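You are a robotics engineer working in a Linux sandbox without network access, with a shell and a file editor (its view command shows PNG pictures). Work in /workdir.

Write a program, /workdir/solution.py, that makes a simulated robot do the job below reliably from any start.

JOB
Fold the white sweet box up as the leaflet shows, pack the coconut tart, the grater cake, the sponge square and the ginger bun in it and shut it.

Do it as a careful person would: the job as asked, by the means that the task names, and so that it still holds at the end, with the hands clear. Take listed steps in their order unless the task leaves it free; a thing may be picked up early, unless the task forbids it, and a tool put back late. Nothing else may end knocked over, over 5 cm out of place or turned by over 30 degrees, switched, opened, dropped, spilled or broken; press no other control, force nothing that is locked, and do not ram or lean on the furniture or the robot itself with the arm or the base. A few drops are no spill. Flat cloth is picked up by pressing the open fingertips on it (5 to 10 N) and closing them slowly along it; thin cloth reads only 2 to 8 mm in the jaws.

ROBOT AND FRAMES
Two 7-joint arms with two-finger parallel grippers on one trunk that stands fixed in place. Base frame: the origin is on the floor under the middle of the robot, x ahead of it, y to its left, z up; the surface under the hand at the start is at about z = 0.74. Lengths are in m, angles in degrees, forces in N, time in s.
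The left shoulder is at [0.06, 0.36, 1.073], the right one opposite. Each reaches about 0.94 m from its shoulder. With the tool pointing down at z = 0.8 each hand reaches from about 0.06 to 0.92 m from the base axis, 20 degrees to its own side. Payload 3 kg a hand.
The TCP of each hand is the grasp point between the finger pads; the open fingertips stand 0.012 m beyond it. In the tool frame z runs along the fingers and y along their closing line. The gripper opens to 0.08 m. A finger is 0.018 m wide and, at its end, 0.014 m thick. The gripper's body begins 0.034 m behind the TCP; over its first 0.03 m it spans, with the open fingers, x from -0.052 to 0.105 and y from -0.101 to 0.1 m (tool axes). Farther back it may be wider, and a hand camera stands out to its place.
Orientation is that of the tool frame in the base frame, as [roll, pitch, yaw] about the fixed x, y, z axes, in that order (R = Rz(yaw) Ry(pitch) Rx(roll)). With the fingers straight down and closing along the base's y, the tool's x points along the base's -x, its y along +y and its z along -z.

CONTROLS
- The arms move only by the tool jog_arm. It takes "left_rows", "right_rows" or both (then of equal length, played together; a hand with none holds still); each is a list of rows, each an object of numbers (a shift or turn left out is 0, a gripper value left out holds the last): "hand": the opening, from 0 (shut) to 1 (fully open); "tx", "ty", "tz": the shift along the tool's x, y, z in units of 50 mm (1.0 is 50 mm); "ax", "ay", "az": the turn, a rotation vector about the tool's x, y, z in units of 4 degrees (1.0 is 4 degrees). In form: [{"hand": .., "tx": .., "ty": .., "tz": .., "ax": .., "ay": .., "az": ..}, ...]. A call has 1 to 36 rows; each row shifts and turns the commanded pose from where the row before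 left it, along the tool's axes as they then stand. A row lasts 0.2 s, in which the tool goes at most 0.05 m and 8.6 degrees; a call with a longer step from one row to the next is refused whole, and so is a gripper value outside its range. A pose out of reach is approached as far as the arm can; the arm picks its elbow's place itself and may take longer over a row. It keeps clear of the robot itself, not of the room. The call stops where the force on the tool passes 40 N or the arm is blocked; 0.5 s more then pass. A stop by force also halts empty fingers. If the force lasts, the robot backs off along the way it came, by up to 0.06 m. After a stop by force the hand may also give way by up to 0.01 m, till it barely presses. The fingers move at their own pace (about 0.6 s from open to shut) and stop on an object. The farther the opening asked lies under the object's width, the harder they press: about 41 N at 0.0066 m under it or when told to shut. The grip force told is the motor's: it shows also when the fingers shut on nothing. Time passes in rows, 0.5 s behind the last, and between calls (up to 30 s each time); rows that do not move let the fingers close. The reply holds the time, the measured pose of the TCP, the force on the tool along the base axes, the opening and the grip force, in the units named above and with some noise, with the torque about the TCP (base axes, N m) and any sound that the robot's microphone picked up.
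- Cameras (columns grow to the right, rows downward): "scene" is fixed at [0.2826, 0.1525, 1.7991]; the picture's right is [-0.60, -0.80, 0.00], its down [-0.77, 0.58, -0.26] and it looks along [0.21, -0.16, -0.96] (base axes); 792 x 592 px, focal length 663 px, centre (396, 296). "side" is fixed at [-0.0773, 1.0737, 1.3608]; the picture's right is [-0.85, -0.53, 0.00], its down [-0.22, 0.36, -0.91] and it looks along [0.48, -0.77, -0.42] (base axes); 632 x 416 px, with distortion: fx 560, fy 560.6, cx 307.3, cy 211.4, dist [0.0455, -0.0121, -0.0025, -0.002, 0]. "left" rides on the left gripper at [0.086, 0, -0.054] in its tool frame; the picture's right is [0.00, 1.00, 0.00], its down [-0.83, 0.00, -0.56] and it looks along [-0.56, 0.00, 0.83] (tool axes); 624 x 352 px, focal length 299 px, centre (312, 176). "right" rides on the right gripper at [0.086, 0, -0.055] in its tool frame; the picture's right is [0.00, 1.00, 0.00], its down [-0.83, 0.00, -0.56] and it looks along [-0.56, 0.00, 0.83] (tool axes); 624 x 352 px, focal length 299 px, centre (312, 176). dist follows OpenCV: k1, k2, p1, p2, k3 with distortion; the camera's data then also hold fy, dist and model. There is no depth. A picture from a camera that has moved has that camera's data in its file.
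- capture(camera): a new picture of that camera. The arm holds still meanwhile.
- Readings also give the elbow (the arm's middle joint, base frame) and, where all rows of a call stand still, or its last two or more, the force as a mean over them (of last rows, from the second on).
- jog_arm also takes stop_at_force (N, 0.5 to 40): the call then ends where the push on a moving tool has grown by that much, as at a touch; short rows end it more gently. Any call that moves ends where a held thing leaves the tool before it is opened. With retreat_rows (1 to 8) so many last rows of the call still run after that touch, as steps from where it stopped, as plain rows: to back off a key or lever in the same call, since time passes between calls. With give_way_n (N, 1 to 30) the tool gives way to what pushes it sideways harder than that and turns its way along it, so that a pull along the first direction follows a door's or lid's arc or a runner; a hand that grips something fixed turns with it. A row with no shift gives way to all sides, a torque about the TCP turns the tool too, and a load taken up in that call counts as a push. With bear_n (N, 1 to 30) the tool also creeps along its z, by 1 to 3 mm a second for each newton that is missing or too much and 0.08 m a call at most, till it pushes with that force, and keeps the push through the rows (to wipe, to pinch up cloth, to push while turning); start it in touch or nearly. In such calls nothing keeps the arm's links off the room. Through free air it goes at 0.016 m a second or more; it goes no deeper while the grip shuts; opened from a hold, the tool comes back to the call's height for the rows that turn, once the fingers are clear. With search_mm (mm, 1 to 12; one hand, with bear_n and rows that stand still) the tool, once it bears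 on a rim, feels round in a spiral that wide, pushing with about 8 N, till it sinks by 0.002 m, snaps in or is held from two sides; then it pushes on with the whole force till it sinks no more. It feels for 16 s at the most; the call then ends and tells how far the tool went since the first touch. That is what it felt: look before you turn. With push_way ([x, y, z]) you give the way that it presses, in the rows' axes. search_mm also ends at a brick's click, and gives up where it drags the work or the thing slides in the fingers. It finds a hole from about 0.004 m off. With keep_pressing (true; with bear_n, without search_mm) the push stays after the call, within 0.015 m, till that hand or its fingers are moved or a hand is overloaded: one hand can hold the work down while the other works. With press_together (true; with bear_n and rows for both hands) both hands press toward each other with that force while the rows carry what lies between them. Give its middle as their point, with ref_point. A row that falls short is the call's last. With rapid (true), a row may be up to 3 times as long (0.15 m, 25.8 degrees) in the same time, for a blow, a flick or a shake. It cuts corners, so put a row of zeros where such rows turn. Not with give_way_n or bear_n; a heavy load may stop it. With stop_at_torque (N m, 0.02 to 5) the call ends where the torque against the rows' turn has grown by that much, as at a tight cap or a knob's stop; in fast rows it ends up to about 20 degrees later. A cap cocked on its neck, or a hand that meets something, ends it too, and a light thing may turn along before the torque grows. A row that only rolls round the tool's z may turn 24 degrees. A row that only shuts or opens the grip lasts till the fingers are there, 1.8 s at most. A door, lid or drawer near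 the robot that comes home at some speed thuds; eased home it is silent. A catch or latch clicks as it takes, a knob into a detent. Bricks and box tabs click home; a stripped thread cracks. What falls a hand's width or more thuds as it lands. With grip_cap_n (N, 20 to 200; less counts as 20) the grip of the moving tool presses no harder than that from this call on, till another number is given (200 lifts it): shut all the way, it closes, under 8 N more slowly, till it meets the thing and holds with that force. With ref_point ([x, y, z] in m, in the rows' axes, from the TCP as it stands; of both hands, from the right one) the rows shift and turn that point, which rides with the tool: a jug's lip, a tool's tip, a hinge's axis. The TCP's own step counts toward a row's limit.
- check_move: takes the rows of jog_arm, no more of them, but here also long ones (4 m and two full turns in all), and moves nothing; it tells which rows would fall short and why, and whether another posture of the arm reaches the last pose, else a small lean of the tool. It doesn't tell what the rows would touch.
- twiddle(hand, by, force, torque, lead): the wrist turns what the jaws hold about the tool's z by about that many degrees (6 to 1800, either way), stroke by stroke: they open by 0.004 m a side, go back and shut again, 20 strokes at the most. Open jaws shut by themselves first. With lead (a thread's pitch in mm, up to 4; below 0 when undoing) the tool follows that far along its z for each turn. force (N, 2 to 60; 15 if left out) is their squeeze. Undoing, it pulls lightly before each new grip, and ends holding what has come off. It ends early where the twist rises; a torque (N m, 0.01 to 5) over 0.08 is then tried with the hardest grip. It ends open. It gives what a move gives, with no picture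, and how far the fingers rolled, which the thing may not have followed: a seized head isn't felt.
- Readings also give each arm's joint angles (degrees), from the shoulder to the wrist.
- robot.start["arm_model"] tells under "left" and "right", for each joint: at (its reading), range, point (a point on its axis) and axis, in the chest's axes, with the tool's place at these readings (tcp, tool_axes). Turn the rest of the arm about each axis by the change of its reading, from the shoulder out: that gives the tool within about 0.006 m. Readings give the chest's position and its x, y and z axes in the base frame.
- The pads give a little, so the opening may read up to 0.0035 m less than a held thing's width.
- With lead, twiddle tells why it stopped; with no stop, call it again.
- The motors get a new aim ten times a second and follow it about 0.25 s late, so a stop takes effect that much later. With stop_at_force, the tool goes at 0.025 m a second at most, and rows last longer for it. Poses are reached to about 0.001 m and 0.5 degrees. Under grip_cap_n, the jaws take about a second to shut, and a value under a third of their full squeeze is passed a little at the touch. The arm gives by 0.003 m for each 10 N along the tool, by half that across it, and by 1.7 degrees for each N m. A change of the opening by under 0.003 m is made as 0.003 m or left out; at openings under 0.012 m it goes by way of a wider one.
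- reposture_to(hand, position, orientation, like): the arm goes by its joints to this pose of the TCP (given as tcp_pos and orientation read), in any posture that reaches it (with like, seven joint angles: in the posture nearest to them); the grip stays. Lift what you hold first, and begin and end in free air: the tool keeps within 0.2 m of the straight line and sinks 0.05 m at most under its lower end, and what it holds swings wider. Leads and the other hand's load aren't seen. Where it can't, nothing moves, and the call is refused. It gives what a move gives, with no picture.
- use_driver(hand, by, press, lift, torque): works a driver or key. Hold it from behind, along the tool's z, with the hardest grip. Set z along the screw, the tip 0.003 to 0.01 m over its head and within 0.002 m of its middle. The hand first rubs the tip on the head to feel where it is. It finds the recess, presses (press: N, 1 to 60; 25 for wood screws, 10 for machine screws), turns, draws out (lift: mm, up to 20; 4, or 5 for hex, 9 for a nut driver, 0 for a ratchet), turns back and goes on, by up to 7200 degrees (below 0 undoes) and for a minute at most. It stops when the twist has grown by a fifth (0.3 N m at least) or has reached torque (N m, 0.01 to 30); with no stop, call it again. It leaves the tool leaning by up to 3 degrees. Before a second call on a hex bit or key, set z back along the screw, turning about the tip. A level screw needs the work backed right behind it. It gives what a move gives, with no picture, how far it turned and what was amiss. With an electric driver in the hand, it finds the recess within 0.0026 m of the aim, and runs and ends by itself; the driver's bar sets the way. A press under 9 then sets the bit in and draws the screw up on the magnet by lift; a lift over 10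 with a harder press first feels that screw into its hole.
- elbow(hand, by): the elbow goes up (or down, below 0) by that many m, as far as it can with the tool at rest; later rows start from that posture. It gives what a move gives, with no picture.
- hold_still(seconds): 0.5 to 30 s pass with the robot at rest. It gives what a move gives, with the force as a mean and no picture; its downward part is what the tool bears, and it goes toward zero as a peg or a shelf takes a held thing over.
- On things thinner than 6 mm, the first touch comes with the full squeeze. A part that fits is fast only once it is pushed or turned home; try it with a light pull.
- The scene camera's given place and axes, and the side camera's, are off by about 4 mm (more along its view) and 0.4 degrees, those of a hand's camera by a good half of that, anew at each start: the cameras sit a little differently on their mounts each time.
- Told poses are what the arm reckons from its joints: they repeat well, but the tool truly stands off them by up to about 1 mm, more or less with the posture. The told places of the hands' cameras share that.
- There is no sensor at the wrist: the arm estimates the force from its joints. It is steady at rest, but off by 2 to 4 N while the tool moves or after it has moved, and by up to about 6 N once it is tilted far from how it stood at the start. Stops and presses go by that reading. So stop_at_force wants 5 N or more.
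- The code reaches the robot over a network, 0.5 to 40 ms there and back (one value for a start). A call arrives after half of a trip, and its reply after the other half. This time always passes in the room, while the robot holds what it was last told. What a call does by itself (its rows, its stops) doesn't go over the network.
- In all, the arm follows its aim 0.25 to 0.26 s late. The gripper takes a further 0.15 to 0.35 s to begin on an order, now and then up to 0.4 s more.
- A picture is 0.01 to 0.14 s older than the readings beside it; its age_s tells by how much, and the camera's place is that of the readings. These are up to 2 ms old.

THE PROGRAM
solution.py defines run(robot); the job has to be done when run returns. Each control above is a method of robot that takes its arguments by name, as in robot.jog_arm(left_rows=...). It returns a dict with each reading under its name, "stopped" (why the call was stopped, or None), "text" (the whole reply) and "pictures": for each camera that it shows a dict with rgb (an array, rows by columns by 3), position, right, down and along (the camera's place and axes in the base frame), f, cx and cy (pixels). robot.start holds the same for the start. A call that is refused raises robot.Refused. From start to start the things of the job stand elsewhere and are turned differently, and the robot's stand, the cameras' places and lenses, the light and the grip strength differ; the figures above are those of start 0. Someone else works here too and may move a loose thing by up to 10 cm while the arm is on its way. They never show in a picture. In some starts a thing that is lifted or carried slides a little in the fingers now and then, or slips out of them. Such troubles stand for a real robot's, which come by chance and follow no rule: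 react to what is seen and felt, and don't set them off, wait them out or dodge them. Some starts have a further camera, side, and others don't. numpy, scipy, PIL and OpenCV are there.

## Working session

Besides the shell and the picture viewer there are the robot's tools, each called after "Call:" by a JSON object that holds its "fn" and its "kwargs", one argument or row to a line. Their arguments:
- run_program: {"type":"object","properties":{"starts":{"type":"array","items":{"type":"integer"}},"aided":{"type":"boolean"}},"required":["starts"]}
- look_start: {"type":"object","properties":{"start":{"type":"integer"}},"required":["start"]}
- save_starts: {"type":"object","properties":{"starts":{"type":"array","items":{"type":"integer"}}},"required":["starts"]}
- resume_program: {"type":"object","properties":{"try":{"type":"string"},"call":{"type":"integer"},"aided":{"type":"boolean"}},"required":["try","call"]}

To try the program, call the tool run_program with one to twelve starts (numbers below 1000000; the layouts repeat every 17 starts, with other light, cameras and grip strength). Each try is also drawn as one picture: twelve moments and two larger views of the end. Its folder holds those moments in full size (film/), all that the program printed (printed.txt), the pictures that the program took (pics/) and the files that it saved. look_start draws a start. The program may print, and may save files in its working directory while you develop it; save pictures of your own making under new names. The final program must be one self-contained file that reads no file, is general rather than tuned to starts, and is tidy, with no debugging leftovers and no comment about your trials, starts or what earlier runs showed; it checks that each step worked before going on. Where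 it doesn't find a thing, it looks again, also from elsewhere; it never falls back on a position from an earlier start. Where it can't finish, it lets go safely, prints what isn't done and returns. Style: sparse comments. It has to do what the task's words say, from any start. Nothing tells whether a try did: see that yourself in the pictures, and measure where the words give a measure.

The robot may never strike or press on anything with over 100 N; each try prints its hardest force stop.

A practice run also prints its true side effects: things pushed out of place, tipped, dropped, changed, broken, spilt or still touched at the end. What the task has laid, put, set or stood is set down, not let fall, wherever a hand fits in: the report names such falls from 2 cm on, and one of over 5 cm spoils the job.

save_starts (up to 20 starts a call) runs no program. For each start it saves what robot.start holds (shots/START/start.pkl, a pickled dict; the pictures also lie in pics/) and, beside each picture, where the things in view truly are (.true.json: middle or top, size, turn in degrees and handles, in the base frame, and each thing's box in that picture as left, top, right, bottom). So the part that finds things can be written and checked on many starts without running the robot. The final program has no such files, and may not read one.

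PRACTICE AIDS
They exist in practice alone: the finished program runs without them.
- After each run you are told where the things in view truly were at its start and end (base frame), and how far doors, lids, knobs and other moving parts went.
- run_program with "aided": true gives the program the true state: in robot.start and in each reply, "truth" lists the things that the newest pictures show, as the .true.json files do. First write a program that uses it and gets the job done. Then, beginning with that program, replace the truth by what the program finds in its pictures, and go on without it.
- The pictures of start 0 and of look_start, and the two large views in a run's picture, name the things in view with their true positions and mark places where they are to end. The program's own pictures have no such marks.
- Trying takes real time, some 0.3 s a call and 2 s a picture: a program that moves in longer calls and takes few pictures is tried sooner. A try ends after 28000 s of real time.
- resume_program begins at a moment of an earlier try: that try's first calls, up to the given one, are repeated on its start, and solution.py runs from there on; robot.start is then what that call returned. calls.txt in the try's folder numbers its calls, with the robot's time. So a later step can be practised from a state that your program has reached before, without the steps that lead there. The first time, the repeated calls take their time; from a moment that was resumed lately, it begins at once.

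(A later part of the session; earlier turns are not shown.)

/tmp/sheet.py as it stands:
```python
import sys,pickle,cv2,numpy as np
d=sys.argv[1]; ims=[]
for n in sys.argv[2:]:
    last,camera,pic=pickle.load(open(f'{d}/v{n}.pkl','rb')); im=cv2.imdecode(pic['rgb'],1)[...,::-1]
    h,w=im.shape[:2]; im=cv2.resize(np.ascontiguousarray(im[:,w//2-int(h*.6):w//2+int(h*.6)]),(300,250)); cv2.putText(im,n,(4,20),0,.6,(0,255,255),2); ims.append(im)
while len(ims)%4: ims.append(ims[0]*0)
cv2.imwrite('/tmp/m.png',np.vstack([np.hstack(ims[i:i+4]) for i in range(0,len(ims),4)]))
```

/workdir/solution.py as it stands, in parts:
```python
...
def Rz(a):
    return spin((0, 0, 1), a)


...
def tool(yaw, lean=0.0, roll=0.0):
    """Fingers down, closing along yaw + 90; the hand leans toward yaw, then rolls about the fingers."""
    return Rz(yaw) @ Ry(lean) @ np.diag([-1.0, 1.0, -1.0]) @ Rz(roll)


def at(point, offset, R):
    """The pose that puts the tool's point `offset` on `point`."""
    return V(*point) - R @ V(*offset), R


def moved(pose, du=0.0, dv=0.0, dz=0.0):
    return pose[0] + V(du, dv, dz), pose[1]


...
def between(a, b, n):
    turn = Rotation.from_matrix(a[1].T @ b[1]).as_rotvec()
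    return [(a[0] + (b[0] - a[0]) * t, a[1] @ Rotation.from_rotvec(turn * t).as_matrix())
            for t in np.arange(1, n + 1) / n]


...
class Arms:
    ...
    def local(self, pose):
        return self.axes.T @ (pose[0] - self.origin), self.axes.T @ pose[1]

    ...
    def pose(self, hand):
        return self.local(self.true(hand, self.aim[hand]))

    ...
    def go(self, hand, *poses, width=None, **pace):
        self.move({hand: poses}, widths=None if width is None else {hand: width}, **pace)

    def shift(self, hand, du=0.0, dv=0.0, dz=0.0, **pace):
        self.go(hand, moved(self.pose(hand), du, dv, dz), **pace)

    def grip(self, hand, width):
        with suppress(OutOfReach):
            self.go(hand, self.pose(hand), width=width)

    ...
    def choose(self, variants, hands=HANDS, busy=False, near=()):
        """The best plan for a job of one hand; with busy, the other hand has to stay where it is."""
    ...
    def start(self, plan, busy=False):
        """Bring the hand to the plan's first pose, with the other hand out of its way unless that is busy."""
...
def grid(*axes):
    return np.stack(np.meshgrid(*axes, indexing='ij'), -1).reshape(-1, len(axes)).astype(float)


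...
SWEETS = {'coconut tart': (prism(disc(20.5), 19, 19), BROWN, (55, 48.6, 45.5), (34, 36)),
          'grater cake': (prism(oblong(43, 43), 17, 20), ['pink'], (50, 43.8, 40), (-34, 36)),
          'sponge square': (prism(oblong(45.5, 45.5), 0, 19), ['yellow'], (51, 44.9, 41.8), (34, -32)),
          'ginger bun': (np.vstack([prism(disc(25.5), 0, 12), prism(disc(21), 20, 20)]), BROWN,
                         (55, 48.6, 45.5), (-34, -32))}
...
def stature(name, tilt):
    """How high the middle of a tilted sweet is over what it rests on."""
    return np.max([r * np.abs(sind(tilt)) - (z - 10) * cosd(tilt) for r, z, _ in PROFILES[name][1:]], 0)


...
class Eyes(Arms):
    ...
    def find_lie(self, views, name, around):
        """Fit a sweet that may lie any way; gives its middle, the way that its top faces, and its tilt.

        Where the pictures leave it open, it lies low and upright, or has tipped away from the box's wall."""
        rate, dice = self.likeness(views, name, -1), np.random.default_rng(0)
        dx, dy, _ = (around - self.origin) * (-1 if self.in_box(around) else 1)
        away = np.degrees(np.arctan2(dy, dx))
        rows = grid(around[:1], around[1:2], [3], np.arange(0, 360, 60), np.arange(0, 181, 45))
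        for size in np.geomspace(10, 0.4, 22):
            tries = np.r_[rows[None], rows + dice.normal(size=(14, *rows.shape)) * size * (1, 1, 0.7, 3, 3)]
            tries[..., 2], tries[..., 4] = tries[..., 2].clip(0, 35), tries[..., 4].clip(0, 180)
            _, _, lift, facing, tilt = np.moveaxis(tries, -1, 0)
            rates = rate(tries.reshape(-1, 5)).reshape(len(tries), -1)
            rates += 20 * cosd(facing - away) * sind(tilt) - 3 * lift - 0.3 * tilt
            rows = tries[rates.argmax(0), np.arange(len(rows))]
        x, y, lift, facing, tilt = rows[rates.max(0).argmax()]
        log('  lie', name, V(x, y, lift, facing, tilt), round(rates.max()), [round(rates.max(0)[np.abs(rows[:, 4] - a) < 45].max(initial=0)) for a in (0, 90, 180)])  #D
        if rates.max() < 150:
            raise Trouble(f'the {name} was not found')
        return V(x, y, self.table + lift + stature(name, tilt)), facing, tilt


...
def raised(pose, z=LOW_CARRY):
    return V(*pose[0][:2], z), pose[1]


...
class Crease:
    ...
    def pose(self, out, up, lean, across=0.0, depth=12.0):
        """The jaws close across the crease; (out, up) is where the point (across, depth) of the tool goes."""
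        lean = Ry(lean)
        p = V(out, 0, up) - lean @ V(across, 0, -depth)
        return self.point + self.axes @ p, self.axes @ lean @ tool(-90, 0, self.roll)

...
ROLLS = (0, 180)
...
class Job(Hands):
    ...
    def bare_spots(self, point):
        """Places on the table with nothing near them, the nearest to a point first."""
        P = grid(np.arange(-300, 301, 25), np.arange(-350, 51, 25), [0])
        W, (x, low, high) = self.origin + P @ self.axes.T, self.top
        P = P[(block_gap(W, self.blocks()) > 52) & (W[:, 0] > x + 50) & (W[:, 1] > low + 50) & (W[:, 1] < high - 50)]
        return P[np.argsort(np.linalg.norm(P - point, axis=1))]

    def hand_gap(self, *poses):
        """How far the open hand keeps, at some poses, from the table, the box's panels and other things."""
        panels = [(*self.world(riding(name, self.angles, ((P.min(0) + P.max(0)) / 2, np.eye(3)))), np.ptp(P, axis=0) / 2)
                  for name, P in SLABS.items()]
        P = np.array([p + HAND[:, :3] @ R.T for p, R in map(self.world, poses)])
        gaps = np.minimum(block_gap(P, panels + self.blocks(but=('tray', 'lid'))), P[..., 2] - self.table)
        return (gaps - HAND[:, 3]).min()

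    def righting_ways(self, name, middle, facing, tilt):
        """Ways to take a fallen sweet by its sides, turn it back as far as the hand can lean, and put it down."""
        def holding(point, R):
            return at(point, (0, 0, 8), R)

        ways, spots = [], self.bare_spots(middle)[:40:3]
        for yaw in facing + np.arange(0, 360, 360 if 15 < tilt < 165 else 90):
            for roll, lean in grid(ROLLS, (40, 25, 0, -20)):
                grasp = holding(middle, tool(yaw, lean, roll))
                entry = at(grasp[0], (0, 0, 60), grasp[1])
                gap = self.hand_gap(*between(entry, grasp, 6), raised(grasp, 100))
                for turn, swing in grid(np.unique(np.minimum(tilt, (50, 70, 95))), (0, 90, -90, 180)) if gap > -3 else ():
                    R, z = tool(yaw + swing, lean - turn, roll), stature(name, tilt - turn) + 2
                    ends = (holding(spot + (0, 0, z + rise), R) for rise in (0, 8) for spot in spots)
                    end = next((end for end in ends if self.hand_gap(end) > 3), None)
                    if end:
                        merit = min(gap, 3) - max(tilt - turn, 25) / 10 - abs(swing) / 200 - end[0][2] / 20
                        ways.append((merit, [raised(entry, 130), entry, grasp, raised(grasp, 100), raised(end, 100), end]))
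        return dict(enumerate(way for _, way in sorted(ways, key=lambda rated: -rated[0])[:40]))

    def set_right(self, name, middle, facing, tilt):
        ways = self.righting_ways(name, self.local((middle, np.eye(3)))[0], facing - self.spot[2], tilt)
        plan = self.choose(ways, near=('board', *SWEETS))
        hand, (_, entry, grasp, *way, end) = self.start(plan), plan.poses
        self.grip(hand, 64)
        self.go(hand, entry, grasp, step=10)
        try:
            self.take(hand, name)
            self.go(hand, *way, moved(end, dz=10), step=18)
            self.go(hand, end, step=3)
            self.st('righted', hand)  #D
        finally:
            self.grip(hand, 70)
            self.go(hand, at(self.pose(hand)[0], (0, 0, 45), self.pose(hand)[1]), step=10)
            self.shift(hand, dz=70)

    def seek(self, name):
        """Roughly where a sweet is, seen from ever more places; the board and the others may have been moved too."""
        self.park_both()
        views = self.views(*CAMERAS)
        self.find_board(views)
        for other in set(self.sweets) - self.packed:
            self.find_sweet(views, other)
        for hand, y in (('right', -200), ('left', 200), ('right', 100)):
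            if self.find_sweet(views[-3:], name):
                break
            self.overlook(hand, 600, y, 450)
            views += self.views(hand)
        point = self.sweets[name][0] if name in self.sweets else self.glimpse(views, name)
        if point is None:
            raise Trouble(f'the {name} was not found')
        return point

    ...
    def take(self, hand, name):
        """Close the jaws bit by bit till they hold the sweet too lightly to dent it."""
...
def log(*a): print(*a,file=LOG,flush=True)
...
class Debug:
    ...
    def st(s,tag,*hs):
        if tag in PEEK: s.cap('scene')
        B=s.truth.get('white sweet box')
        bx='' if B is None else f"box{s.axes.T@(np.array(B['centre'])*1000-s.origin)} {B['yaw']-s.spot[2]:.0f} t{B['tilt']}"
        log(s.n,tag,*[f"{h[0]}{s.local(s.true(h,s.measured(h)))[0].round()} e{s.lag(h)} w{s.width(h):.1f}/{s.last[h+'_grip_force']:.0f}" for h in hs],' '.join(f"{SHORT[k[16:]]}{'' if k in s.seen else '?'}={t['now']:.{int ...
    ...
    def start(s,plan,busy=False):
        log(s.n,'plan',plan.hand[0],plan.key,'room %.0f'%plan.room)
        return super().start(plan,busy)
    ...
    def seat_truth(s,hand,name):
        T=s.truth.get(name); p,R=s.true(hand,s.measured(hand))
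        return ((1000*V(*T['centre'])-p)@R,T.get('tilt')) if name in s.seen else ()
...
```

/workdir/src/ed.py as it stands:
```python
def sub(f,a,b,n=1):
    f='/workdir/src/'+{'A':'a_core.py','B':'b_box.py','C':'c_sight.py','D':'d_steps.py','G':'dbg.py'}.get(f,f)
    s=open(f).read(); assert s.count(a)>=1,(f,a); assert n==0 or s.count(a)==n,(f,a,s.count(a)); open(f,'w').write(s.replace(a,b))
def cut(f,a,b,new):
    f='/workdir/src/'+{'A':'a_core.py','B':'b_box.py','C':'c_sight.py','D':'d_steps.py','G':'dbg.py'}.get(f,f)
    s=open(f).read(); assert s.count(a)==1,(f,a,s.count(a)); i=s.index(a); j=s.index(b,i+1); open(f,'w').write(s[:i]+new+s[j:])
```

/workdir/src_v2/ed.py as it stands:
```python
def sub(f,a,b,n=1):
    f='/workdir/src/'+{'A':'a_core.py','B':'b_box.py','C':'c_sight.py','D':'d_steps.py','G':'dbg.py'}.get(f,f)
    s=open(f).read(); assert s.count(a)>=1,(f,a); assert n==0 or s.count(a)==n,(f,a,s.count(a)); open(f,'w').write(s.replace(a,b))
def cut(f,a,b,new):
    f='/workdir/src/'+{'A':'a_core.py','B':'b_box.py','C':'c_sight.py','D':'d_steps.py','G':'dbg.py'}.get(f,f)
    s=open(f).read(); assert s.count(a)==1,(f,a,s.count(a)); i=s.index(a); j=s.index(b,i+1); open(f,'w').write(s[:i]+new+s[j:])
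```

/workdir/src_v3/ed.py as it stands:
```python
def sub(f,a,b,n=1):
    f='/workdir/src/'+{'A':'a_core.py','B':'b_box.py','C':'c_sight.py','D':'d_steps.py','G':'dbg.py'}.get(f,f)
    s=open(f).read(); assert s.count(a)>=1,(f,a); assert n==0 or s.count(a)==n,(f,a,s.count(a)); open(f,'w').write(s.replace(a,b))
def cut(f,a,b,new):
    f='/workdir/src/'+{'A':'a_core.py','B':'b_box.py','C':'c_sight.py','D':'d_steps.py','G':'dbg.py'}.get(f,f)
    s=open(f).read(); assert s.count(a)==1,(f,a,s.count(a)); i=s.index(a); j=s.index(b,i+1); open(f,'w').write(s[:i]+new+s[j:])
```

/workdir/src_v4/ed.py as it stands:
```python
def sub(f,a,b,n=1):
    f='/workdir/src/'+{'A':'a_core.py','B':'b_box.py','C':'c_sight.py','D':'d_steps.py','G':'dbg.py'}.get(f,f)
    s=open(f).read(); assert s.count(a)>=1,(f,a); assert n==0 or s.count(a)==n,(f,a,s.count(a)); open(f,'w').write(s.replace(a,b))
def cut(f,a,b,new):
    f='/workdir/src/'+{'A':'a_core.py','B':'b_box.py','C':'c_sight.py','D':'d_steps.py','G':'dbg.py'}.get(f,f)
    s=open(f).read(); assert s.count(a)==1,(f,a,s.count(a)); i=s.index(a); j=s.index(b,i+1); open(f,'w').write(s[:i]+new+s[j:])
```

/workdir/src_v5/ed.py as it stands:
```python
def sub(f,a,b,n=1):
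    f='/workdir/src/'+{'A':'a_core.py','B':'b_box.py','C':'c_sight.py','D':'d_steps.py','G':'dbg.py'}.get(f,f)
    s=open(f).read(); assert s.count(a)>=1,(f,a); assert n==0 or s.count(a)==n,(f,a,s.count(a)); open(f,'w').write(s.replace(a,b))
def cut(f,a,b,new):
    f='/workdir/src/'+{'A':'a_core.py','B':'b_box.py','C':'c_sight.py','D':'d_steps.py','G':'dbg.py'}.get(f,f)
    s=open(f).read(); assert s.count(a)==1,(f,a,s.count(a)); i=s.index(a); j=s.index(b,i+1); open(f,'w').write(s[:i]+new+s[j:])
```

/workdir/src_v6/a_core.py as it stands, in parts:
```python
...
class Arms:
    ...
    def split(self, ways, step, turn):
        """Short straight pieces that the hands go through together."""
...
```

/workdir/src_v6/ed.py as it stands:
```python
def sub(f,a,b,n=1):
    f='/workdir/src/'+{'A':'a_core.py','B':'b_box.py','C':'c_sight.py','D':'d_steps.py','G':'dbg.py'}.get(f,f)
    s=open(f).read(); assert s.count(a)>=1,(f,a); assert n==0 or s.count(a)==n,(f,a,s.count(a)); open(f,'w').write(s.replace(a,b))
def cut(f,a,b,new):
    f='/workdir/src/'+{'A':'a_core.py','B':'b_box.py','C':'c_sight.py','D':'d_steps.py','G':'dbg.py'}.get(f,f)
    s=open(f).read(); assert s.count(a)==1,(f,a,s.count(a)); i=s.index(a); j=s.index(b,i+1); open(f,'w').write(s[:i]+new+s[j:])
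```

```bash
cd /workdir; grep -v "plan \|repost\|  find\|take\|keep" runs/168_start88/log.txt | cut -c1-170 | sed 's/ FW=.*//; s/ RS=.*//'| head -120
```

```text
679 == pack coconut tart t=956
  glimpse coconut tart [652. 168.   0.   0.  90.] 527
  lie coconut tart [653.8 172.5   3.4   9.   70.4] 528 [0, 528, 255]
697 lie ('coconut tart', array([104.6,  17.3,  25.1]), 70, array([-1.2,  0.5,  0.1]), 72)
716 righted l[  72. -198.   26.] e[0.7 1.6 0.4] w49.6/2 FL?=100 RW?=60 WT=84
  lie coconut tart [695.  -41.1   0.  214.7   1.2] 1130 [1130, 0, 0]
733 lie ('coconut tart', array([  71.4, -197.7,   10.4]), 1, array([-1. , -0.1,  0.4]), 0)
736 sweet ('coconut tart', array([  71.1, -197.1,    0. ]), array([-1.5,  0.4]), 25, 0.75, 0)
754 jog_arm TEXT [] STOP stopped in row 1 (right hand): the held thing left the tool; the commanded pose is now the measured one
762 look slr d1 sh0.97 [561. 120.  19.] err[-0.4 -0.2 -0.4] WT=89(84) IW=90(95) LB=93(88) 0.5s
763 seat coconut tart 16 0 (array([-1.3,  0.6,  4.3]), 0)
768 seat coconut tart 0 (array([-1. ,  0.5,  4.1]), 0)
770 placed r[34. 35. 19.] e[ 0.1 -0.8  0.2] w48.8/1 FL?=100 RW=60 WT=84
775 look slr d1 sh0.93 [561. 121.  20.] err[-0.4  1.2 -0.2] WT=89(84) IW=90(95) LB=93(88) 0.6s
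776 sweet ('coconut tart', array([33.5, 34.6,  3. ]), array([-0.3, -1. ]), -39, 0.753, 0)
776 == pack grater cake t=1089
  lie grater cake [526.8   0.7   0.  -69.3  90.4] 768 [0, 768, 96]
794 lie ('grater cake', array([ -72.1, -102.3,   22.1]), 90, array([-0.2, -0.3,  1.1]), 90)
812 righted r[-124. -122.   31.] e[ 0.6 -0.3  0.3] w44.4/2 FL?=100 RW?=60 WT=84
  lie grater cake [480.1 -28.7   0.  -68.    3.8] 1564 [1564, 0, 0]
831 lie ('grater cake', array([-126. , -114.3,   11.4]), 4, array([0.1, 0.3, 1.4]), 0)
834 sweet ('grater cake', array([-127., -114.,    0.]), array([-0.9,  0.3]), -1, 0.75, 0)
  lie grater cake [ 475.1 -124.6    0.    22.3    2.1] 1608 [1608, 0, 0]
851 lie ('grater cake', array([-162.8, -203.1,   10.8]), 2, array([0.1, 0.4, 0.8]), 0)
854 sweet ('grater cake', array([-164.4, -203.1,    0. ]), array([-1.4, -0.1]), 0, 0.75, 0)
868 jog_arm TEXT [] STOP stopped in row 1 (right hand): the held thing left the tool; the commanded pose is now the measured one
887 TROUBLE the grater cake is not between the jaws
887 halt l[123. 534. 336.] e[ 1.  -0.6  0. ] w70.3/0 r[-131. -142.  110.] e[-0.6  0.1 -0.4] w53.6/0 FL?=100 RW?=60 WT=84
898 look slr d1 sh0.99 [561. 121.  20.] err[ 0.1  1.  -0.2] WT=90(84) IW=90(95) LB=93(88) 0.2s
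898 == pack grater cake t=1277
  lie grater cake [ 475.4 -128.6    0.2   22.9    2.2] 1601 [1601, 0, 0]
913 lie ('grater cake', array([-164.5, -206.4,   11.1]), 2, array([-0.6,  0.4,  1.1]), 0)
916 sweet ('grater cake', array([-165.3, -205.5,    0. ]), array([-1.6,  0.9]), 2, 0.75, 0)
946 look slr d1 sh0.98 [561. 120.  20.] err[-0.4  0.1 -0.2] WT=90(84) LB=93(88) 0.6s
947 seat grater cake 18 0 (array([-2.4,  0.4,  6.7]), 0)
952 seat grater cake 0 (array([-2.7,  0.7,  7.3]), 0)
954 placed r[-34.  36.  20.] e[0.3 0.1 1. ] w41.1/4 FL?=100 RW?=60 WT=84
959 look slr d1 sh0.98 [560. 121.  19.] err[-0.8  0.5 -0.3] WT=90(84) IW=90(95) LB=93(88) 0.5s
960 sweet ('grater cake', array([-35.9,  36.7,   3. ]), array([ 0.2, -0.8]), 0, 0.753, 0)
960 == pack sponge square t=1353
  lie sponge square [612.1  30.6   0.  -71.2  90. ] 493 [291, 493, 272]
975 lie ('sponge square', array([  19., -102.,   23.]), 90, array([-0.9, -1.4,  1. ]), 90)
984 jog_arm TEXT [] STOP stopped in row 1 (right hand): the held thing left the tool; the commanded pose is now the measured one
994 righted r[  51. -171.   32.] e[0.7 0.9 0.6] w45.1/2 FL?=100 RW?=60 WT=84
  lie sponge square [663.2 -18.4   0.   18.6   0. ] 1301 [1301, 691, 1247]
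1010 lie ('sponge square', array([  50.8, -165.3,   10. ]), 0, array([1.2, 0.6, 0. ]), 0)
1013 sweet ('sponge square', array([  53.5, -165.2,    0. ]), array([3.7, 1.6]), -4, 0.75, 0)
1043 look slr d1 sh0.97 [561. 121.  20.] err[-1.   0.6 -0.2] WT=90(84) LB=93(88) 0.5s
1044 seat sponge square 20 0 (array([ 5.1, -0.2,  7.4]), 1)
1049 seat sponge square 0 (array([5.1, 0. , 6.5]), 1)
1051 placed r[ 34. -31.  19.] e[0.2 0.6 0.8] w42.5/3 FL?=100 RW=60 WT=84
1056 look slr d1 sh0.98 [561. 120.  20.] err[-1.3  0.4 -0.4] WT=90(84) IW=90(95) LB=93(88) 0.6s
1057 sweet ('sponge square', array([ 38.9, -33.2,   3. ]), array([0.4, 1.1]), 0, 0.753, 0)
1057 == pack ginger bun t=1490
  lie ginger bun [412.3  87.7   0.  266.1 177. ] 1277 [1266, 0, 1277]
1075 lie ('ginger bun', array([-150.7,   18.8,   10. ]), 177, array([-0.7, -0.3,  1. ]), 176)
1096 righted r[-196.  -77.   30.] e[ 0.5 -0.4 -0.6] w48.8/1 FL?=100 RW?=60 WT=84
  lie ginger bun [379.8 -15.9   0.  266.4 176.8] 1577 [1567, 0, 1577]
1114 lie ('ginger bun', array([-216.,  -68.,   10.]), 177, array([-0.2,  0.1,  1. ]), 176)
1133 jog_arm TEXT [] STOP stopped in row 1 (left hand): the held thing left the tool; the commanded pose is now the measured one
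1135 righted l[-223.  -72.   31.] e[0.3 0.2 0.5] w48.8/0 FL?=100 RW?=60 WT=84
  lie ginger bun [372.5 -40.6   0.  274.1 176.5] 1662 [1640, 0, 1662]
1155 lie ('ginger bun', array([-231.2,  -88.9,   10. ]), 176, array([-0.5,  0.4,  1. ]), 176)
1167 jog_arm TEXT [] STOP stopped in row 1 (left hand): the held thing left the tool; the commanded pose is now the measured one
1177 righted l[-224.  -97.   31.] e[-0.2  0.2  0. ] w48.8/1 FL?=100 RW?=60 WT=84
  lie ginger bun [382.9 -67.    0.  275.5 176.2] 1671 [1656, 0, 1671]
1197 lie ('ginger bun', array([-230.1, -117.3,   10. ]), 176, array([-0.1,  0. ,  1. ]), 176)
1216 jog_arm TEXT [] STOP stopped in row 1 (left hand): the held thing left the tool; the commanded pose is now the measured one
1218 righted l[-223. -122.   30.] e[ 0.7  0.  -0.7] w48.1/1 FL?=100 RW?=60 WT=84
  lie ginger bun [391.2 -88.9   0.  307.8 176.1] 1655 [1643, 0, 1655]
1238 lie ('ginger bun', array([-229.6, -140.7,   10. ]), 176, array([-0.8,  0.1,  1. ]), 176)
1255 jog_arm TEXT [] STOP stopped in row 1 (right hand): the held thing left the tool; the commanded pose is now the measured one
1257 righted r[-227. -144.   33.] e[-0.3  0.3 -0.1] w48.1/1 FL?=100 RW?=60 WT=84
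1260 TROUBLE the ginger bun does not lie flat
1260 halt l[123. 536. 336.] e[0.1 0.  0.2] w69.9/0 r[-237. -113.  134.] e[-0.4  1.  -0.9] w69.9/0 FL?=100 RW?=60 WT=84
1271 look slr d1 sh0.99 [562. 121.  20.] err[-0.3  0.5 -0.1] WT=90(84) IW=90(95) LB=93(88) 0.2s
1271 == pack ginger bun t=1946
  lie ginger bun [ 411.2 -116.5    0.   254.1  176.3] 1657 [1641, 0, 1657]
1286 lie ('ginger bun', array([-221.9, -172.1,   10. ]), 176, array([-0.8,  0.5,  1. ]), 176)
1305 jog_arm TEXT [] STOP stopped in row 1 (left hand): the held thing left the tool; the commanded pose is now the measured one
1307 righted l[-223. -172.   31.] e[-0.2  0.5  0.5] w48.8/1 FL?=100 RW?=60 WT=84
  lie ginger bun [ 403.7 -135.1    0.   277.8  176.6] 1641 [1635, 0, 1641]
1325 lie ('ginger bun', array([-235.2, -187. ,   10. ]), 177, array([-0.3, -0.1,  1. ]), 176)
1342 jog_arm TEXT [] STOP stopped in row 1 (right hand): the held thing left the tool; the commanded pose is now the measured one
1344 righted r[-226. -178.   31.] e[-0.4 -0.1 -0.1] w48.8/2 FL?=100 RW?=60 WT=84
  lie ginger bun [ 406.1 -103.9    0.   268.1  176.1] 1654 [1636, 0, 1654]
1361 lie ('ginger bun', array([-222.3, -158.5,   10. ]), 176, array([0.1, 0.1, 1. ]), 176)
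1381 righted l[-224. -146.   31.] e[-0.2  0.4  0.4] w49.2/1 FL?=100 RW?=60 WT=84
  lie ginger bun [ 400.1 -112.7    0.   266.1  175.9] 1651 [1634, 0, 1651]
1399 lie ('ginger bun', array([-230.9, -164.7,   10. ]), 176, array([0.1, 0.3, 1. ]), 176)
1418 jog_arm TEXT [] STOP stopped in row 1 (left hand): the held thing left the tool; the commanded pose is now the measured one
1420 righted l[-224. -172.   31.] e[-0.1  0.3 -0.1] w48.8/2 FL?=100 RW?=60 WT=84
  lie ginger bun [ 408.  -135.3    0.   259.2  176.2] 1655 [1641, 0, 1655]
1439 lie ('ginger bun', array([-231.2, -188.6,   10. ]), 176, array([-0. , -0.3,  1. ]), 176)
1459 righted l[-223. -197.   31.] e[0.1 0.5 0.2] w48.8/1 FL?=100 RW?=60 WT=84
1462 TROUBLE the ginger bun does not lie flat
1462 halt l[-213. -180.  142.] e[0.3 0.6 0.1] w69.9/0 r[-327. -719.  336.] e[ 0.3 -0.2  0.1] w69.6/0 FL?=100 RW?=60 WT=84
1472 look slr d0 sh0.99 [562. 121.  20.] err[-0.2  0.6 -0.1] WT=90(84) IW=90(95) LB=93(88) 0.2s
1472 == pack ginger bun t=2393
  lie ginger bun [ 413.4 -158.5    0.   288.1  175.7] 1675 [1666, 0, 1675]
1485 lie ('ginger bun', array([-234.2, -212.2,   10. ]), 176, array([0.4, 0.5, 1. ]), 176)
1503 righted r[-225. -195.   33.] e[ 0.3 -0.5  0.2] w48.8/1 FL=100 RW?=60 WT=84
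  lie ginger bun [ 424.8 -168.2    0.3  160.4    6.8] 1634 [1634, 0, 1630]
1518 lie ('ginger bun', array([-226.8, -225.2,   13.2]), 7, array([-0.2,  0.8,  4.2]), 176)
1521 sweet ('ginger bun', array([-224.4, -226.1,    0. ]), array([2.3, 0.8]), 39, 0.749, 176)
1546 look slr d1 sh0.98 [561. 121.  20.] err[-1.1  0.5 -0.2] WT=90(84) LB=93(88) 0.5s
1547 seat ginger bun 12 0 (array([2.2, 0.1, 5.9]), 177)
1552 seat ginger bun 0 (array([ 2.5, -0.2,  5.8]), 177)
1554 placed r[-35. -32.  19.] e[-0.5  0.5  0.6] w49.2/0 FL?=100 RW?=60 WT=84
1559 look slr d1 sh0.98 [560. 121.  20.] err[-0.4  1.6 -0.1] WT=90(84) IW=90(95) LB=93(88) 0.5s
1560 sweet ('ginger bun', array([-34.6, -30.7,   3. ]), array([1.3, 3. ]), -25, 0.752, 176)
1560 == halt t=2530
END t=2530 pics 206
```

```bash
cd /workdir; awk '/^831 lie/,/^898 ==/' runs/168_start88/log.txt | cut -c1-190; awk '/^1010 lie/,/^1044/' runs/168_start88/log.txt | cut -c1-190; python /tmp/sheet.py runs/168_start88 $(python - <<'E'
import glob
print(*[n for n in sorted(int(f.split('/v')[-1][:-4]) for f in glob.glob('/workdir/runs/168_start88/v*.pkl')) if 828<=n<=890][:16])
E
)
```

```text
831 lie ('grater cake', array([-126. , -114.3,   11.4]), 4, array([0.1, 0.3, 1.4]), 0)
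  find grater cake [480.1 -28.7  20. ] 3.0 0.98 0.08
831 plan r (np.float64(0.4720976326685822), 0, 135) room 51
  find grater cake [479.1 -28.7  20. ] 1.0 0.98 0.06
834 sweet ('grater cake', array([-127., -114.,    0.]), array([-0.9,  0.3]), -1, 0.75, 0)
  find grater cake [ 474.  -125.    23.8] 1.0 0.98 0.07
841 plan l (-60, 0) room 60
842 repost left [-12.4   2.3  20.  113.8  -0.9  61.3 -12. ] [  7.4   2.2   0.2 113.7   0.   61.6 -12.6]
844 plan l (0, 0) room 60
846 plan r (70, 0) room 60
  lie grater cake [ 475.1 -124.6    0.    22.3    2.1] 1608 [1608, 0, 0]
851 lie ('grater cake', array([-162.8, -203.1,   10.8]), 2, array([0.1, 0.4, 0.8]), 0)
  find grater cake [ 475.1 -124.6   22.5] 3.0 0.98 0.07
851 plan r (np.float64(2.972097632668582), 0, 135) room 51
  find grater cake [ 473.6 -125.1   22.5] 1.0 0.98 0.05
854 sweet ('grater cake', array([-164.4, -203.1,    0. ]), array([-1.4, -0.1]), 0, 0.75, 0)
  find grater cake [ 472.6 -125.6   24. ] 0.96 0.95 0.07
862 take 50 50.3 0.06666666666666667
867 take 43.8 43.7 0.0
868 jog_arm TEXT [] STOP stopped in row 1 (right hand): the held thing left the tool; the commanded pose is now the measured one
873 take 40 39.6 1.6333333333333335
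876 keep 39.6 1.5333333333333332
882 keep 39.6 0.03333333333333333
887 TROUBLE the grater cake is not between the jaws
887 halt l[123. 534. 336.] e[ 1.  -0.6  0. ] w70.3/0 r[-131. -142.  110.] e[-0.6  0.1 -0.4] w53.6/0 FL?=100 RW?=60 WT=84 FW=89 LS=89 IW?=95 LID=20 LW=60 RB=88 LB=88 BW=43 RS=89 LF?=90 RF?=90
891 plan l (-40, 0) room 60
893 plan r (50, 0) room 60
895 repost right [-10.9   1.8  14.3 118.8  -0.6  56.8 -31.1] [  6.4   1.8  -3.1 118.8   0.   57.  -31.5]
898 look slr d1 sh0.99 [561. 121.  20.] err[ 0.1  1.  -0.2] WT=90(84) IW=90(95) LB=93(88) 0.2s
898 == pack grater cake t=1277
1010 lie ('sponge square', array([  50.8, -165.3,   10. ]), 0, array([1.2, 0.6, 0. ]), 0)
  find sponge square [663.2 -17.9  20. ] 3.0 0.87 0.0
1010 plan r (np.float64(0.5492959016300567), 0, 135) room 51
  find sponge square [665.7 -17.4  15. ] 1.0 0.9 0.0
1013 sweet ('sponge square', array([  53.5, -165.2,    0. ]), array([3.7, 1.6]), -4, 0.75, 0)
  find sponge square [663.7 -17.4  21.2] 1.0 0.85 0.0
1021 take 51 51.1 0.06666666666666667
1026 take 44.9 45.1 0.16666666666666666
1031 take 41.8 41.4 1.4000000000000001
1034 keep 41.4 1.0333333333333334
1040 keep 41.4 1.3
1043 look slr d1 sh0.97 [561. 121.  20.] err[-1.   0.6 -0.2] WT=90(84) LB=93(88) 0.5s
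1044 seat sponge square 20 0 (array([ 5.1, -0.2,  7.4]), 1)
```

View /tmp/m.png

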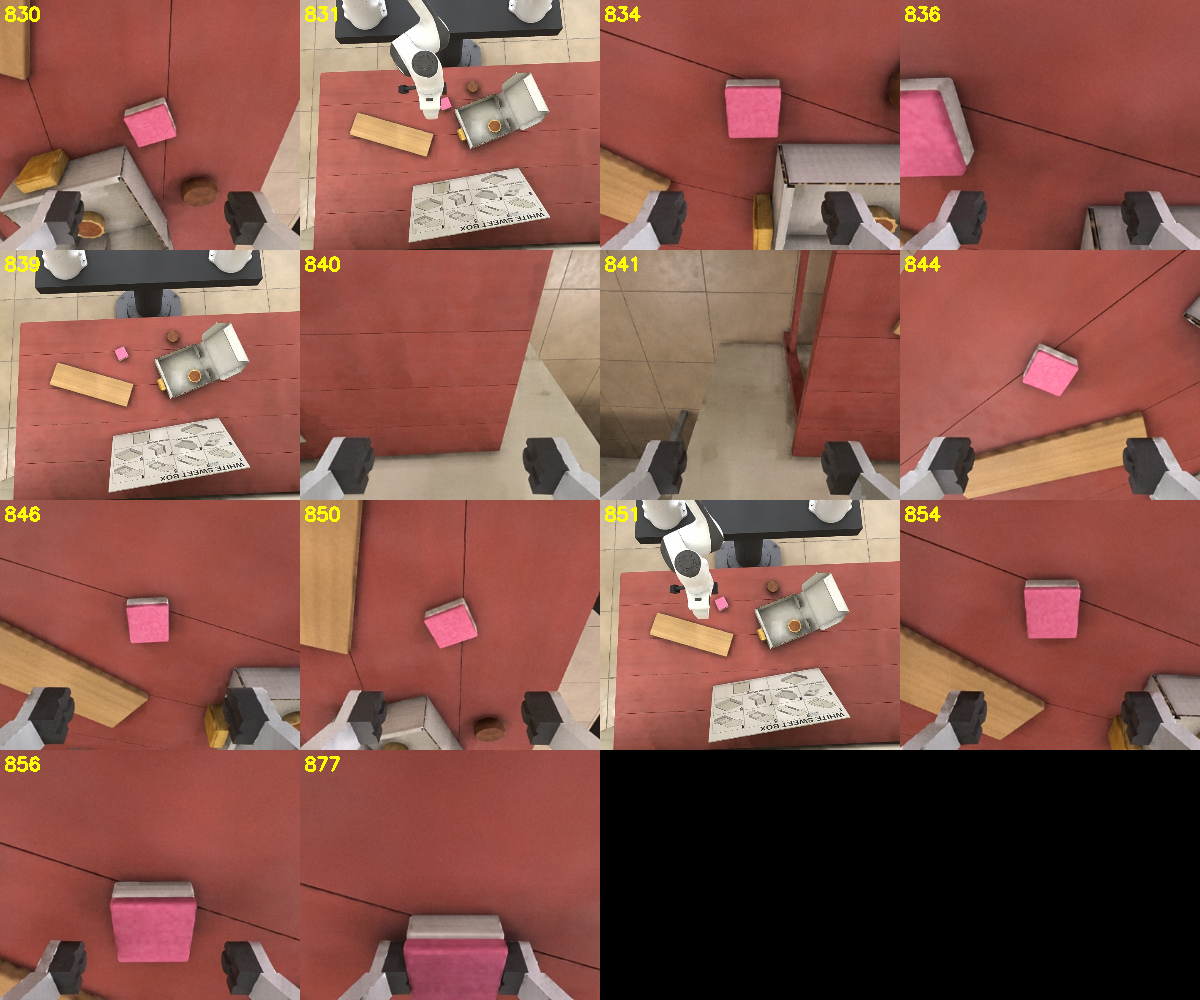

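```bash
cd /workdir; for f in runs/1[4-6]*/log.txt; do grep -h -A2 "take 40 \|take 41.8 " $f | grep "take\|keep" | awk -v f=${f#runs/} '{printf "%s %s %s %.1f | ", $2,$3,$4,($2=="take"?$5:$4)} END{if(NR) print f}'; done | sed 's/keep \([0-9.]*\) [0-9.]* /keep /g; s/\/log.txt//' | cut -c1-170 | tail -40
```

```text
take 40 41.8 4.0 | keep 3.9 | keep 3.6 | take 41.8 43.2 4.6 | keep 4.5 | keep 4.6 | 146_start33
take 40 40.0 1.9 | keep 1.6 | keep 4.5 | 148_start56
take 40 40.7 4.0 | keep 4.1 | keep 4.2 | 149_start56
take 40 41.4 3.6 | keep 3.6 | keep 4.3 | take 41.8 42.1 0.7 | keep 1.0 | keep 0.9 | 152_start68
take 40 38.800000000000004 2.4 | keep 1.6 | keep 1.7 | take 41.8 42.5 3.1 | keep 3.1 | keep 3.2 | 157_start102
take 40 41.300000000000004 4.0 | keep 4.0 | keep 4.3 | take 41.8 42.8 3.8 | keep 3.9 | keep 4.4 | 157_start103
take 40 41.4 3.4 | keep 3.2 | keep 3.9 | 157_start105
take 40 41.4 3.8 | keep 4.2 | keep 4.0 | 157_start106
take 40 41.0 3.6 | keep 2.7 | keep 3.2 | 157_start109
take 40 40.7 3.9 | keep 4.4 | keep 4.2 | 157_start56
take 40 40.599999999999994 3.9 | keep 3.8 | keep 4.6 | 160_start63
take 40 41.0 3.3 | keep 3.9 | keep 3.1 | 160_start71
take 40 41.4 4.2 | keep 3.9 | keep 3.5 | take 41.8 43.0 2.8 | keep 3.2 | keep 4.0 | 162_start103
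take 40 40.300000000000004 1.1 | keep 0.9 | keep 3.4 | 162_start105
take 40 39.9 1.3 | keep 3.2 | take 40 41.7 3.8 | keep 4.9 | take 41.8 41.2 1.3 | keep 1.5 | keep 1.2 | 162_start106
take 40 41.0 2.3 | keep 2.0 | keep 2.3 | take 41.8 43.2 3.6 | keep 3.2 | keep 3.5 | 162_start72
take 40 40.0 0.9 | keep 1.4 | keep 1.3 | 162_start73
take 40 40.9 3.5 | keep 2.9 | keep 4.7 | 162_start75
take 40 39.699999999999996 1.1 | keep 1.0 | keep 0.8 | take 41.8 44.0 4.5 | keep 4.3 | keep 4.4 | 163_start72
take 40 40.599999999999994 4.1 | keep 4.4 | keep 4.0 | 163_start78
take 40 38.6 1.6 | keep 1.7 | keep 1.6 | take 41.8 42.0 0.7 | keep 1.3 | keep 0.7 | 163_start79
take 40 41.0 4.0 | keep 3.6 | keep 4.1 | 163_start80
take 40 40.9 2.5 | keep 3.6 | keep 4.8 | 163_start84
take 40 41.0 3.8 | keep 3.7 | keep 4.8 | take 41.8 40.7 3.8 | keep 3.8 | keep 2.8 | 163_start85
take 40 40.599999999999994 3.5 | keep 3.6 | keep 3.6 | 164_start78
take 40 40.5 1.4 | keep 0.9 | keep 4.6 | 164_start80
take 40 41.4 4.3 | keep 4.2 | keep 5.2 | 164_start84
take 40 39.9 1.4 | keep 1.0 | keep 3.0 | take 41.8 41.8 1.0 | keep 1.0 | keep 0.7 | 164_start85
take 40 41.4 4.2 | keep 4.4 | keep 4.5 | take 41.8 40.599999999999994 1.2 | keep 1.3 | keep 1.6 | 164_start86
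take 40 41.8 4.0 | keep 3.9 | keep 4.1 | take 41.8 43.7 3.6 | keep 2.7 | keep 3.8 | 164_start88
take 40 41.8 3.8 | keep 3.9 | take 41.8 42.5 3.2 | keep 3.3 | 167_start88
take 40 39.6 1.6 | keep 1.5 | keep 0.0 | take 40 40.300000000000004 1.5 | keep 1.6 | keep 4.4 | take 41.8 41.4 1.4 | keep 1.0 | keep 1.3 | 168_start88
```

```bash
cd /workdir; PYTHONPATH=src python - <<'E'
from ed import *
cut('D',"    def righting_ways(self","    def seek(self",'''    def righting_ways(self, name, middle, facing, tilt):
        """Ways to take a fallen sweet by its sides, turn it back as far as the hand can lean, and put it down.

        One that would still stand on edge then is drawn along the table, so that it rolls on between the pads."""
        def landing(yaw, lean, roll, rest):
            steep = rest > 55
            for spot in spots:
                down = at(spot + (0, 0, stature(name, rest) + 2 - 5 * steep), (0, 0, 8), tool(yaw, lean, roll))
                poses = [raised(down, 100), down, moved(down, *(-30 * steep * Rz(yaw)[:, 0]))]
                if self.hand_gap(*poses) > 2:
                    return poses

        ways, spots = [], self.bare_spots(middle)[:40:3]
        for yaw in facing + np.arange(0, 360, 360 if 15 < tilt < 165 else 90):
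            for roll, lean in grid(ROLLS, (40, 25, 0, -20)):
                grasp = at(middle, (0, 0, 8), tool(yaw, lean, roll))
                entry = at(grasp[0], (0, 0, 60), grasp[1])
                gap = self.hand_gap(*between(entry, grasp, 6), raised(grasp, 100))
                for turn, swing in grid(np.unique(np.minimum(tilt, (50, 70))), (0, 90, -90, 180)) if gap > -3 else ():
                    poses = landing(yaw + swing, lean - turn, roll, tilt - turn)
                    if poses:
                        merit = min(gap, 3) - max(tilt - turn, 25) / 10 - abs(swing) / 200
                        ways.append((merit, [raised(entry, 130), entry, grasp, raised(grasp, 100), *poses]))
        return dict(enumerate(way for _, way in sorted(ways, key=lambda rated: -rated[0])[:40]))

    def set_right(self, name, middle, facing, tilt):
        ways = self.righting_ways(name, self.local((middle, np.eye(3)))[0], facing - self.spot[2], tilt)
        plan = self.choose(ways, near=('board', *SWEETS))
        hand, (_, entry, grasp, lifted, over, down, drawn) = self.start(plan), plan.poses
        self.grip(hand, 64)
        self.go(hand, entry, grasp, step=10)
        try:
            self.take(hand, name)
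            self.go(hand, lifted, over, moved(down, dz=12), step=18)
            self.go(hand, down, drawn, step=3)
            self.st('righted', hand)  #D
            log(self.n, 'held', self.seat_truth(hand, name))  #D
        finally:
            self.grip(hand, 70)
            p, R = self.pose(hand)
            self.go(hand, at(p, (0, 0, 45), R), step=10)
            self.shift(hand, dz=70)

''')
sub('C',"- 3 * lift - 0.3 * tilt","- 3 * lift - 0.15 * tilt")
E
./res.sh runs/168_start88 1057 2; echo "Bot.fold_lid_in=halt" >> solution.py
```

```text
(no output)
```

```bash
cd /workdir; tail -1 runs/168_start88/calls.txt; head -1 runs/168_start88/calls.txt; wc -l runs/168_start88/calls.txt
```

```text
1560 2530.6 s capture
1 3.3 s reposture_to
1560 runs/168_start88/calls.txt
```

Call:
{"fn": "resume_program", "kwargs": {
  "try": "168_start88",
  "call": 1057,
  "aided": true
}}

```text
start 88: the program ran to its end; ended at 2245 s after 402 calls; force stops 0; side effects: none; picture: runs/169_start88/film.png
truly, at the start (base frame, m): white sweet box middle [0.5, 0.208, 0.741], turned -7.0 degrees; coconut tart middle [0.635, -0.133, 0.762], turned 162.0 degrees; white sweet box inside top [0.501, 0.21, 0.743], turned -7.0 degrees; grater cake middle [0.609, -0.211, 0.762], turned 166.0 degrees; sponge square middle [0.583, -0.288, 0.762], turned 157.0 degrees; ginger bun middle [0.557, -0.366, 0.762], turned 162.0 degrees; cooling board middle [0.596, -0.249, 0.746], turned 162.0 degrees; white sweet box front wall middle [0.486, 0.098, 0.741], turned to -0.0 degrees (shut 90.0, open 0.0); white sweet box left side middle [0.395, 0.221, 0.741], turned to 0.0 degrees (shut 90.0, open 0.0); white sweet box wall top middle [0.483, 0.07, 0.741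], turned to -0.0 degrees (shut 90.0, open 0.0); white sweet box right side middle [0.606, 0.195, 0.741], turned to 0.0 degrees (shut 90.0, open 0.0); white sweet box left front ear middle [0.381, 0.11, 0.741], turned to -0.0 degrees (shut 90.0, open 0.0); white sweet box back wall middle [0.514, 0.318, 0.741], turned to -0.0 degrees (shut 90.0, open 0.0); white sweet box inner wall middle [0.48, 0.043, 0.741], turned to 0.0 degrees (shut 90.0, open 0.0); white sweet box right front ear middle [0.592, 0.083, 0.741], turned to -0.0 degrees (shut 90.0, open 0.0); white sweet box left back ear middle [0.409, 0.331, 0.741], turned to 0.0 degrees (shut 90.0, open 0.0)
truly, at the end (base frame, m): white sweet box middle [0.562, 0.12, 0.741], turned 20.0 degrees; coconut tart middle [0.582, 0.166, 0.753], turned -50.0 degrees; white sweet box inside top [0.561, 0.121, 0.743], turned 20.0 degrees; grater cake middle [0.515, 0.144, 0.753], turned 155.0 degrees; sponge square middle [0.608, 0.101, 0.753], turned 155.0 degrees; ginger bun middle [0.416, -0.054, 0.749], turned 56.0 degrees; white sweet box lid flap middle [0.502, 0.286, 0.926], turned to 100.1 degrees (shut 90.0, open 0.0); white sweet box right lid wing middle [0.593, 0.287, 0.858], turned to 60.3 degrees (shut 90.0, open 0.0)
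truly, parts that move: white sweet box front wall turns from 90 (shut) to 0 (open) degrees: -0 at the start, -0 to 89.5 on the way, 89.4 at the end; white sweet box left side turns from 90 (shut) to 0 (open) degrees: 0 at the start, 0 to 89 on the way, 89 at the end; white sweet box wall top turns from 90 (shut) to 0 (open) degrees: -0 at the start, -0 to 84.3 on the way, 84.3 at the end; white sweet box right side turns from 90 (shut) to 0 (open) degrees: 0 at the start, 0 to 89 on the way, 89 at the end; white sweet box left front ear turns from 90 (shut) to 0 (open) degrees: -0 at the start, -0 to 89.6 on the way, 89.6 at the end; white sweet box back wall turns from 90 (shut) to 0 (open) degrees: -0 at the start, -0 to 43.4 on the way, 43.3 at the end; white sweet box inner wall turns from 90 (shut) to 0 (open) degrees: 0 at the start, 0 to 94.9 on the way, 94.9 at the end; white sweet box right front ear turns from 90 (shut) to 0 (open) degrees: -0 at the start, -0 to 89.6 on the way, 89.6 at the end
While packing the ginger bun: the ginger bun does not lie flat
While packing the ginger bun: the ginger bun does not lie flat
Not done: packing the ginger bun; tucking the wings in; shutting the lid
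```

```bash
cd /workdir; grep  "held (\|righted\|lie \|plan . [0-9]" runs/169_start88/log.txt | cut -c1-150 | sed 's/ FL.*//'| head -40
```

```text
  lie ginger bun [412.3  87.7   0.  258.4 176.7] 1288 [1253, 0, 1288]
1075 lie ('ginger bun', array([-150.8,   18.7,   10. ]), 177, array([-0.7, -0.3,  1. ]), 176)
1075 plan r 7 room 41
1096 righted r[-171.  -68.   26.] e[ 0.2 -0.5 -0. ] w49.6/2 WT=84 RF?=90 RS=89 IW=95 FW=89 RB=88 LS=89 BW=43 LB=88 RW?=60
1096 held (array([-2. ,  0.3,  7.2]), 139)
  lie ginger bun [404.2   3.2   0.  283.3 176.4] 1574 [1546, 0, 1574]
1114 lie ('ginger bun', array([-186.6,  -58.2,   10. ]), 176, array([0.2, 0.2, 1. ]), 176)
1114 plan r 24 room 41
1132 righted r[-209.  -46.   26.] e[-0.7  0.2  0.3] w48.8/1 WT=84 RF?=90 RS=89 IW=95 FW=89 RB=88 LS=89 BW=43 LB=88 RW?=60
1132 held (array([-2.2, -0.3,  6.7]), 139)
  lie ginger bun [394.5  11.2   0.  267.3 176. ] 1523 [1488, 0, 1523]
1152 lie ('ginger bun', array([-193.1,  -47.5,   10. ]), 176, array([-0.5,  0.2,  1. ]), 176)
1152 plan l 33 room 41
1174 righted l[-188.  -19.   26.] e[-0.   0.4 -0.1] w48.8/1 WT=84 RF?=90 RS?=89 IW=95 FW=89 RB=88 LS=89 BW=43 LB=88 RW?=60
1174 held (array([-3.6,  0.2,  6.8]), 136)
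  lie ginger bun [387.8  23.1   0.  268.7 177.1] 1500 [1465, 0, 1500]
1196 lie ('ginger bun', array([-195.4,  -34. ,   10. ]), 177, array([-0.2,  0.1,  1. ]), 176)
1196 plan r 29 room 41
1215 righted r[-212.  -56.   25.] e[ 0.   0.  -0.2] w48.1/1 WT=84 RF?=90 RS=89 IW=95 FW=89 RB=88 LS=89 BW=43 LB=88 RW?=60
1215 held (array([-0.7,  0.7,  6.3]), 144)
  lie ginger bun [378.4  10.7   0.  279.6 176.6] 1538 [1500, 0, 1538]
1233 lie ('ginger bun', array([-208.4,  -42.5,   10. ]), 177, array([-0.6, -0.3,  1. ]), 176)
1233 plan r 31 room 41
1252 righted r[-207.  -83.   26.] e[-0.8 -0.4  0.1] w48.5/1 WT=84 RF?=90 RS=89 IW=95 FW=89 RB?=88 LS=89 BW=43 LB=88 RW?=60
1252 held (array([-0.9,  0.1,  7.9]), 147)
1255 TROUBLE the ginger bun does not lie flat
  lie ginger bun [390.  -12.4   0.  260.7 176.4] 1588 [1559, 0, 1588]
1281 lie ('ginger bun', array([-206.7,  -67. ,   10. ]), 176, array([-0. , -0.4,  1. ]), 176)
1281 plan l 32 room 41
1303 righted l[-183.  -44.   25.] e[ 0.4  1.3 -0.3] w49.2/2 WT=84 RF?=90 RS=89 IW=95 FW=89 RB=88 LS=89 BW=43 LB=88 RW?=60
1303 held (array([-5.5,  0.1,  6.4]), 123)
  lie ginger bun [397.   -6.8   0.  267.3 176. ] 1569 [1529, 0, 1569]
1323 lie ('ginger bun', array([-198.2,  -64.1,   10. ]), 176, array([-1. ,  0.2,  1. ]), 176)
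1323 plan r 3 room 25
1341 righted r[-232.  -61.   28.] e[ 0.7 -0.1  0.2] w49.6/2 WT=84 RF?=90 RS=89 IW=95 FW=89 RB=88 LS=89 BW=43 LB=88 RW?=60
1341 held (array([3.4, 0.8, 7.9]), 101)
  lie ginger bun [398.  -19.2   0.   -6.2 177. ] 1612 [1582, 0, 1612]
1361 lie ('ginger bun', array([-201.4,  -76.1,   10. ]), 177, array([-0. , -0.2,  1. ]), 176)
1361 plan r 33 room 41
1379 righted r[-231.  -59.   26.] e[-0.6  1.   0.8] w48.8/1 WT=84 RF?=90 RS=89 IW=95 FW=89 RB=88 LS=89 BW=43 LB=88 RW?=60
```

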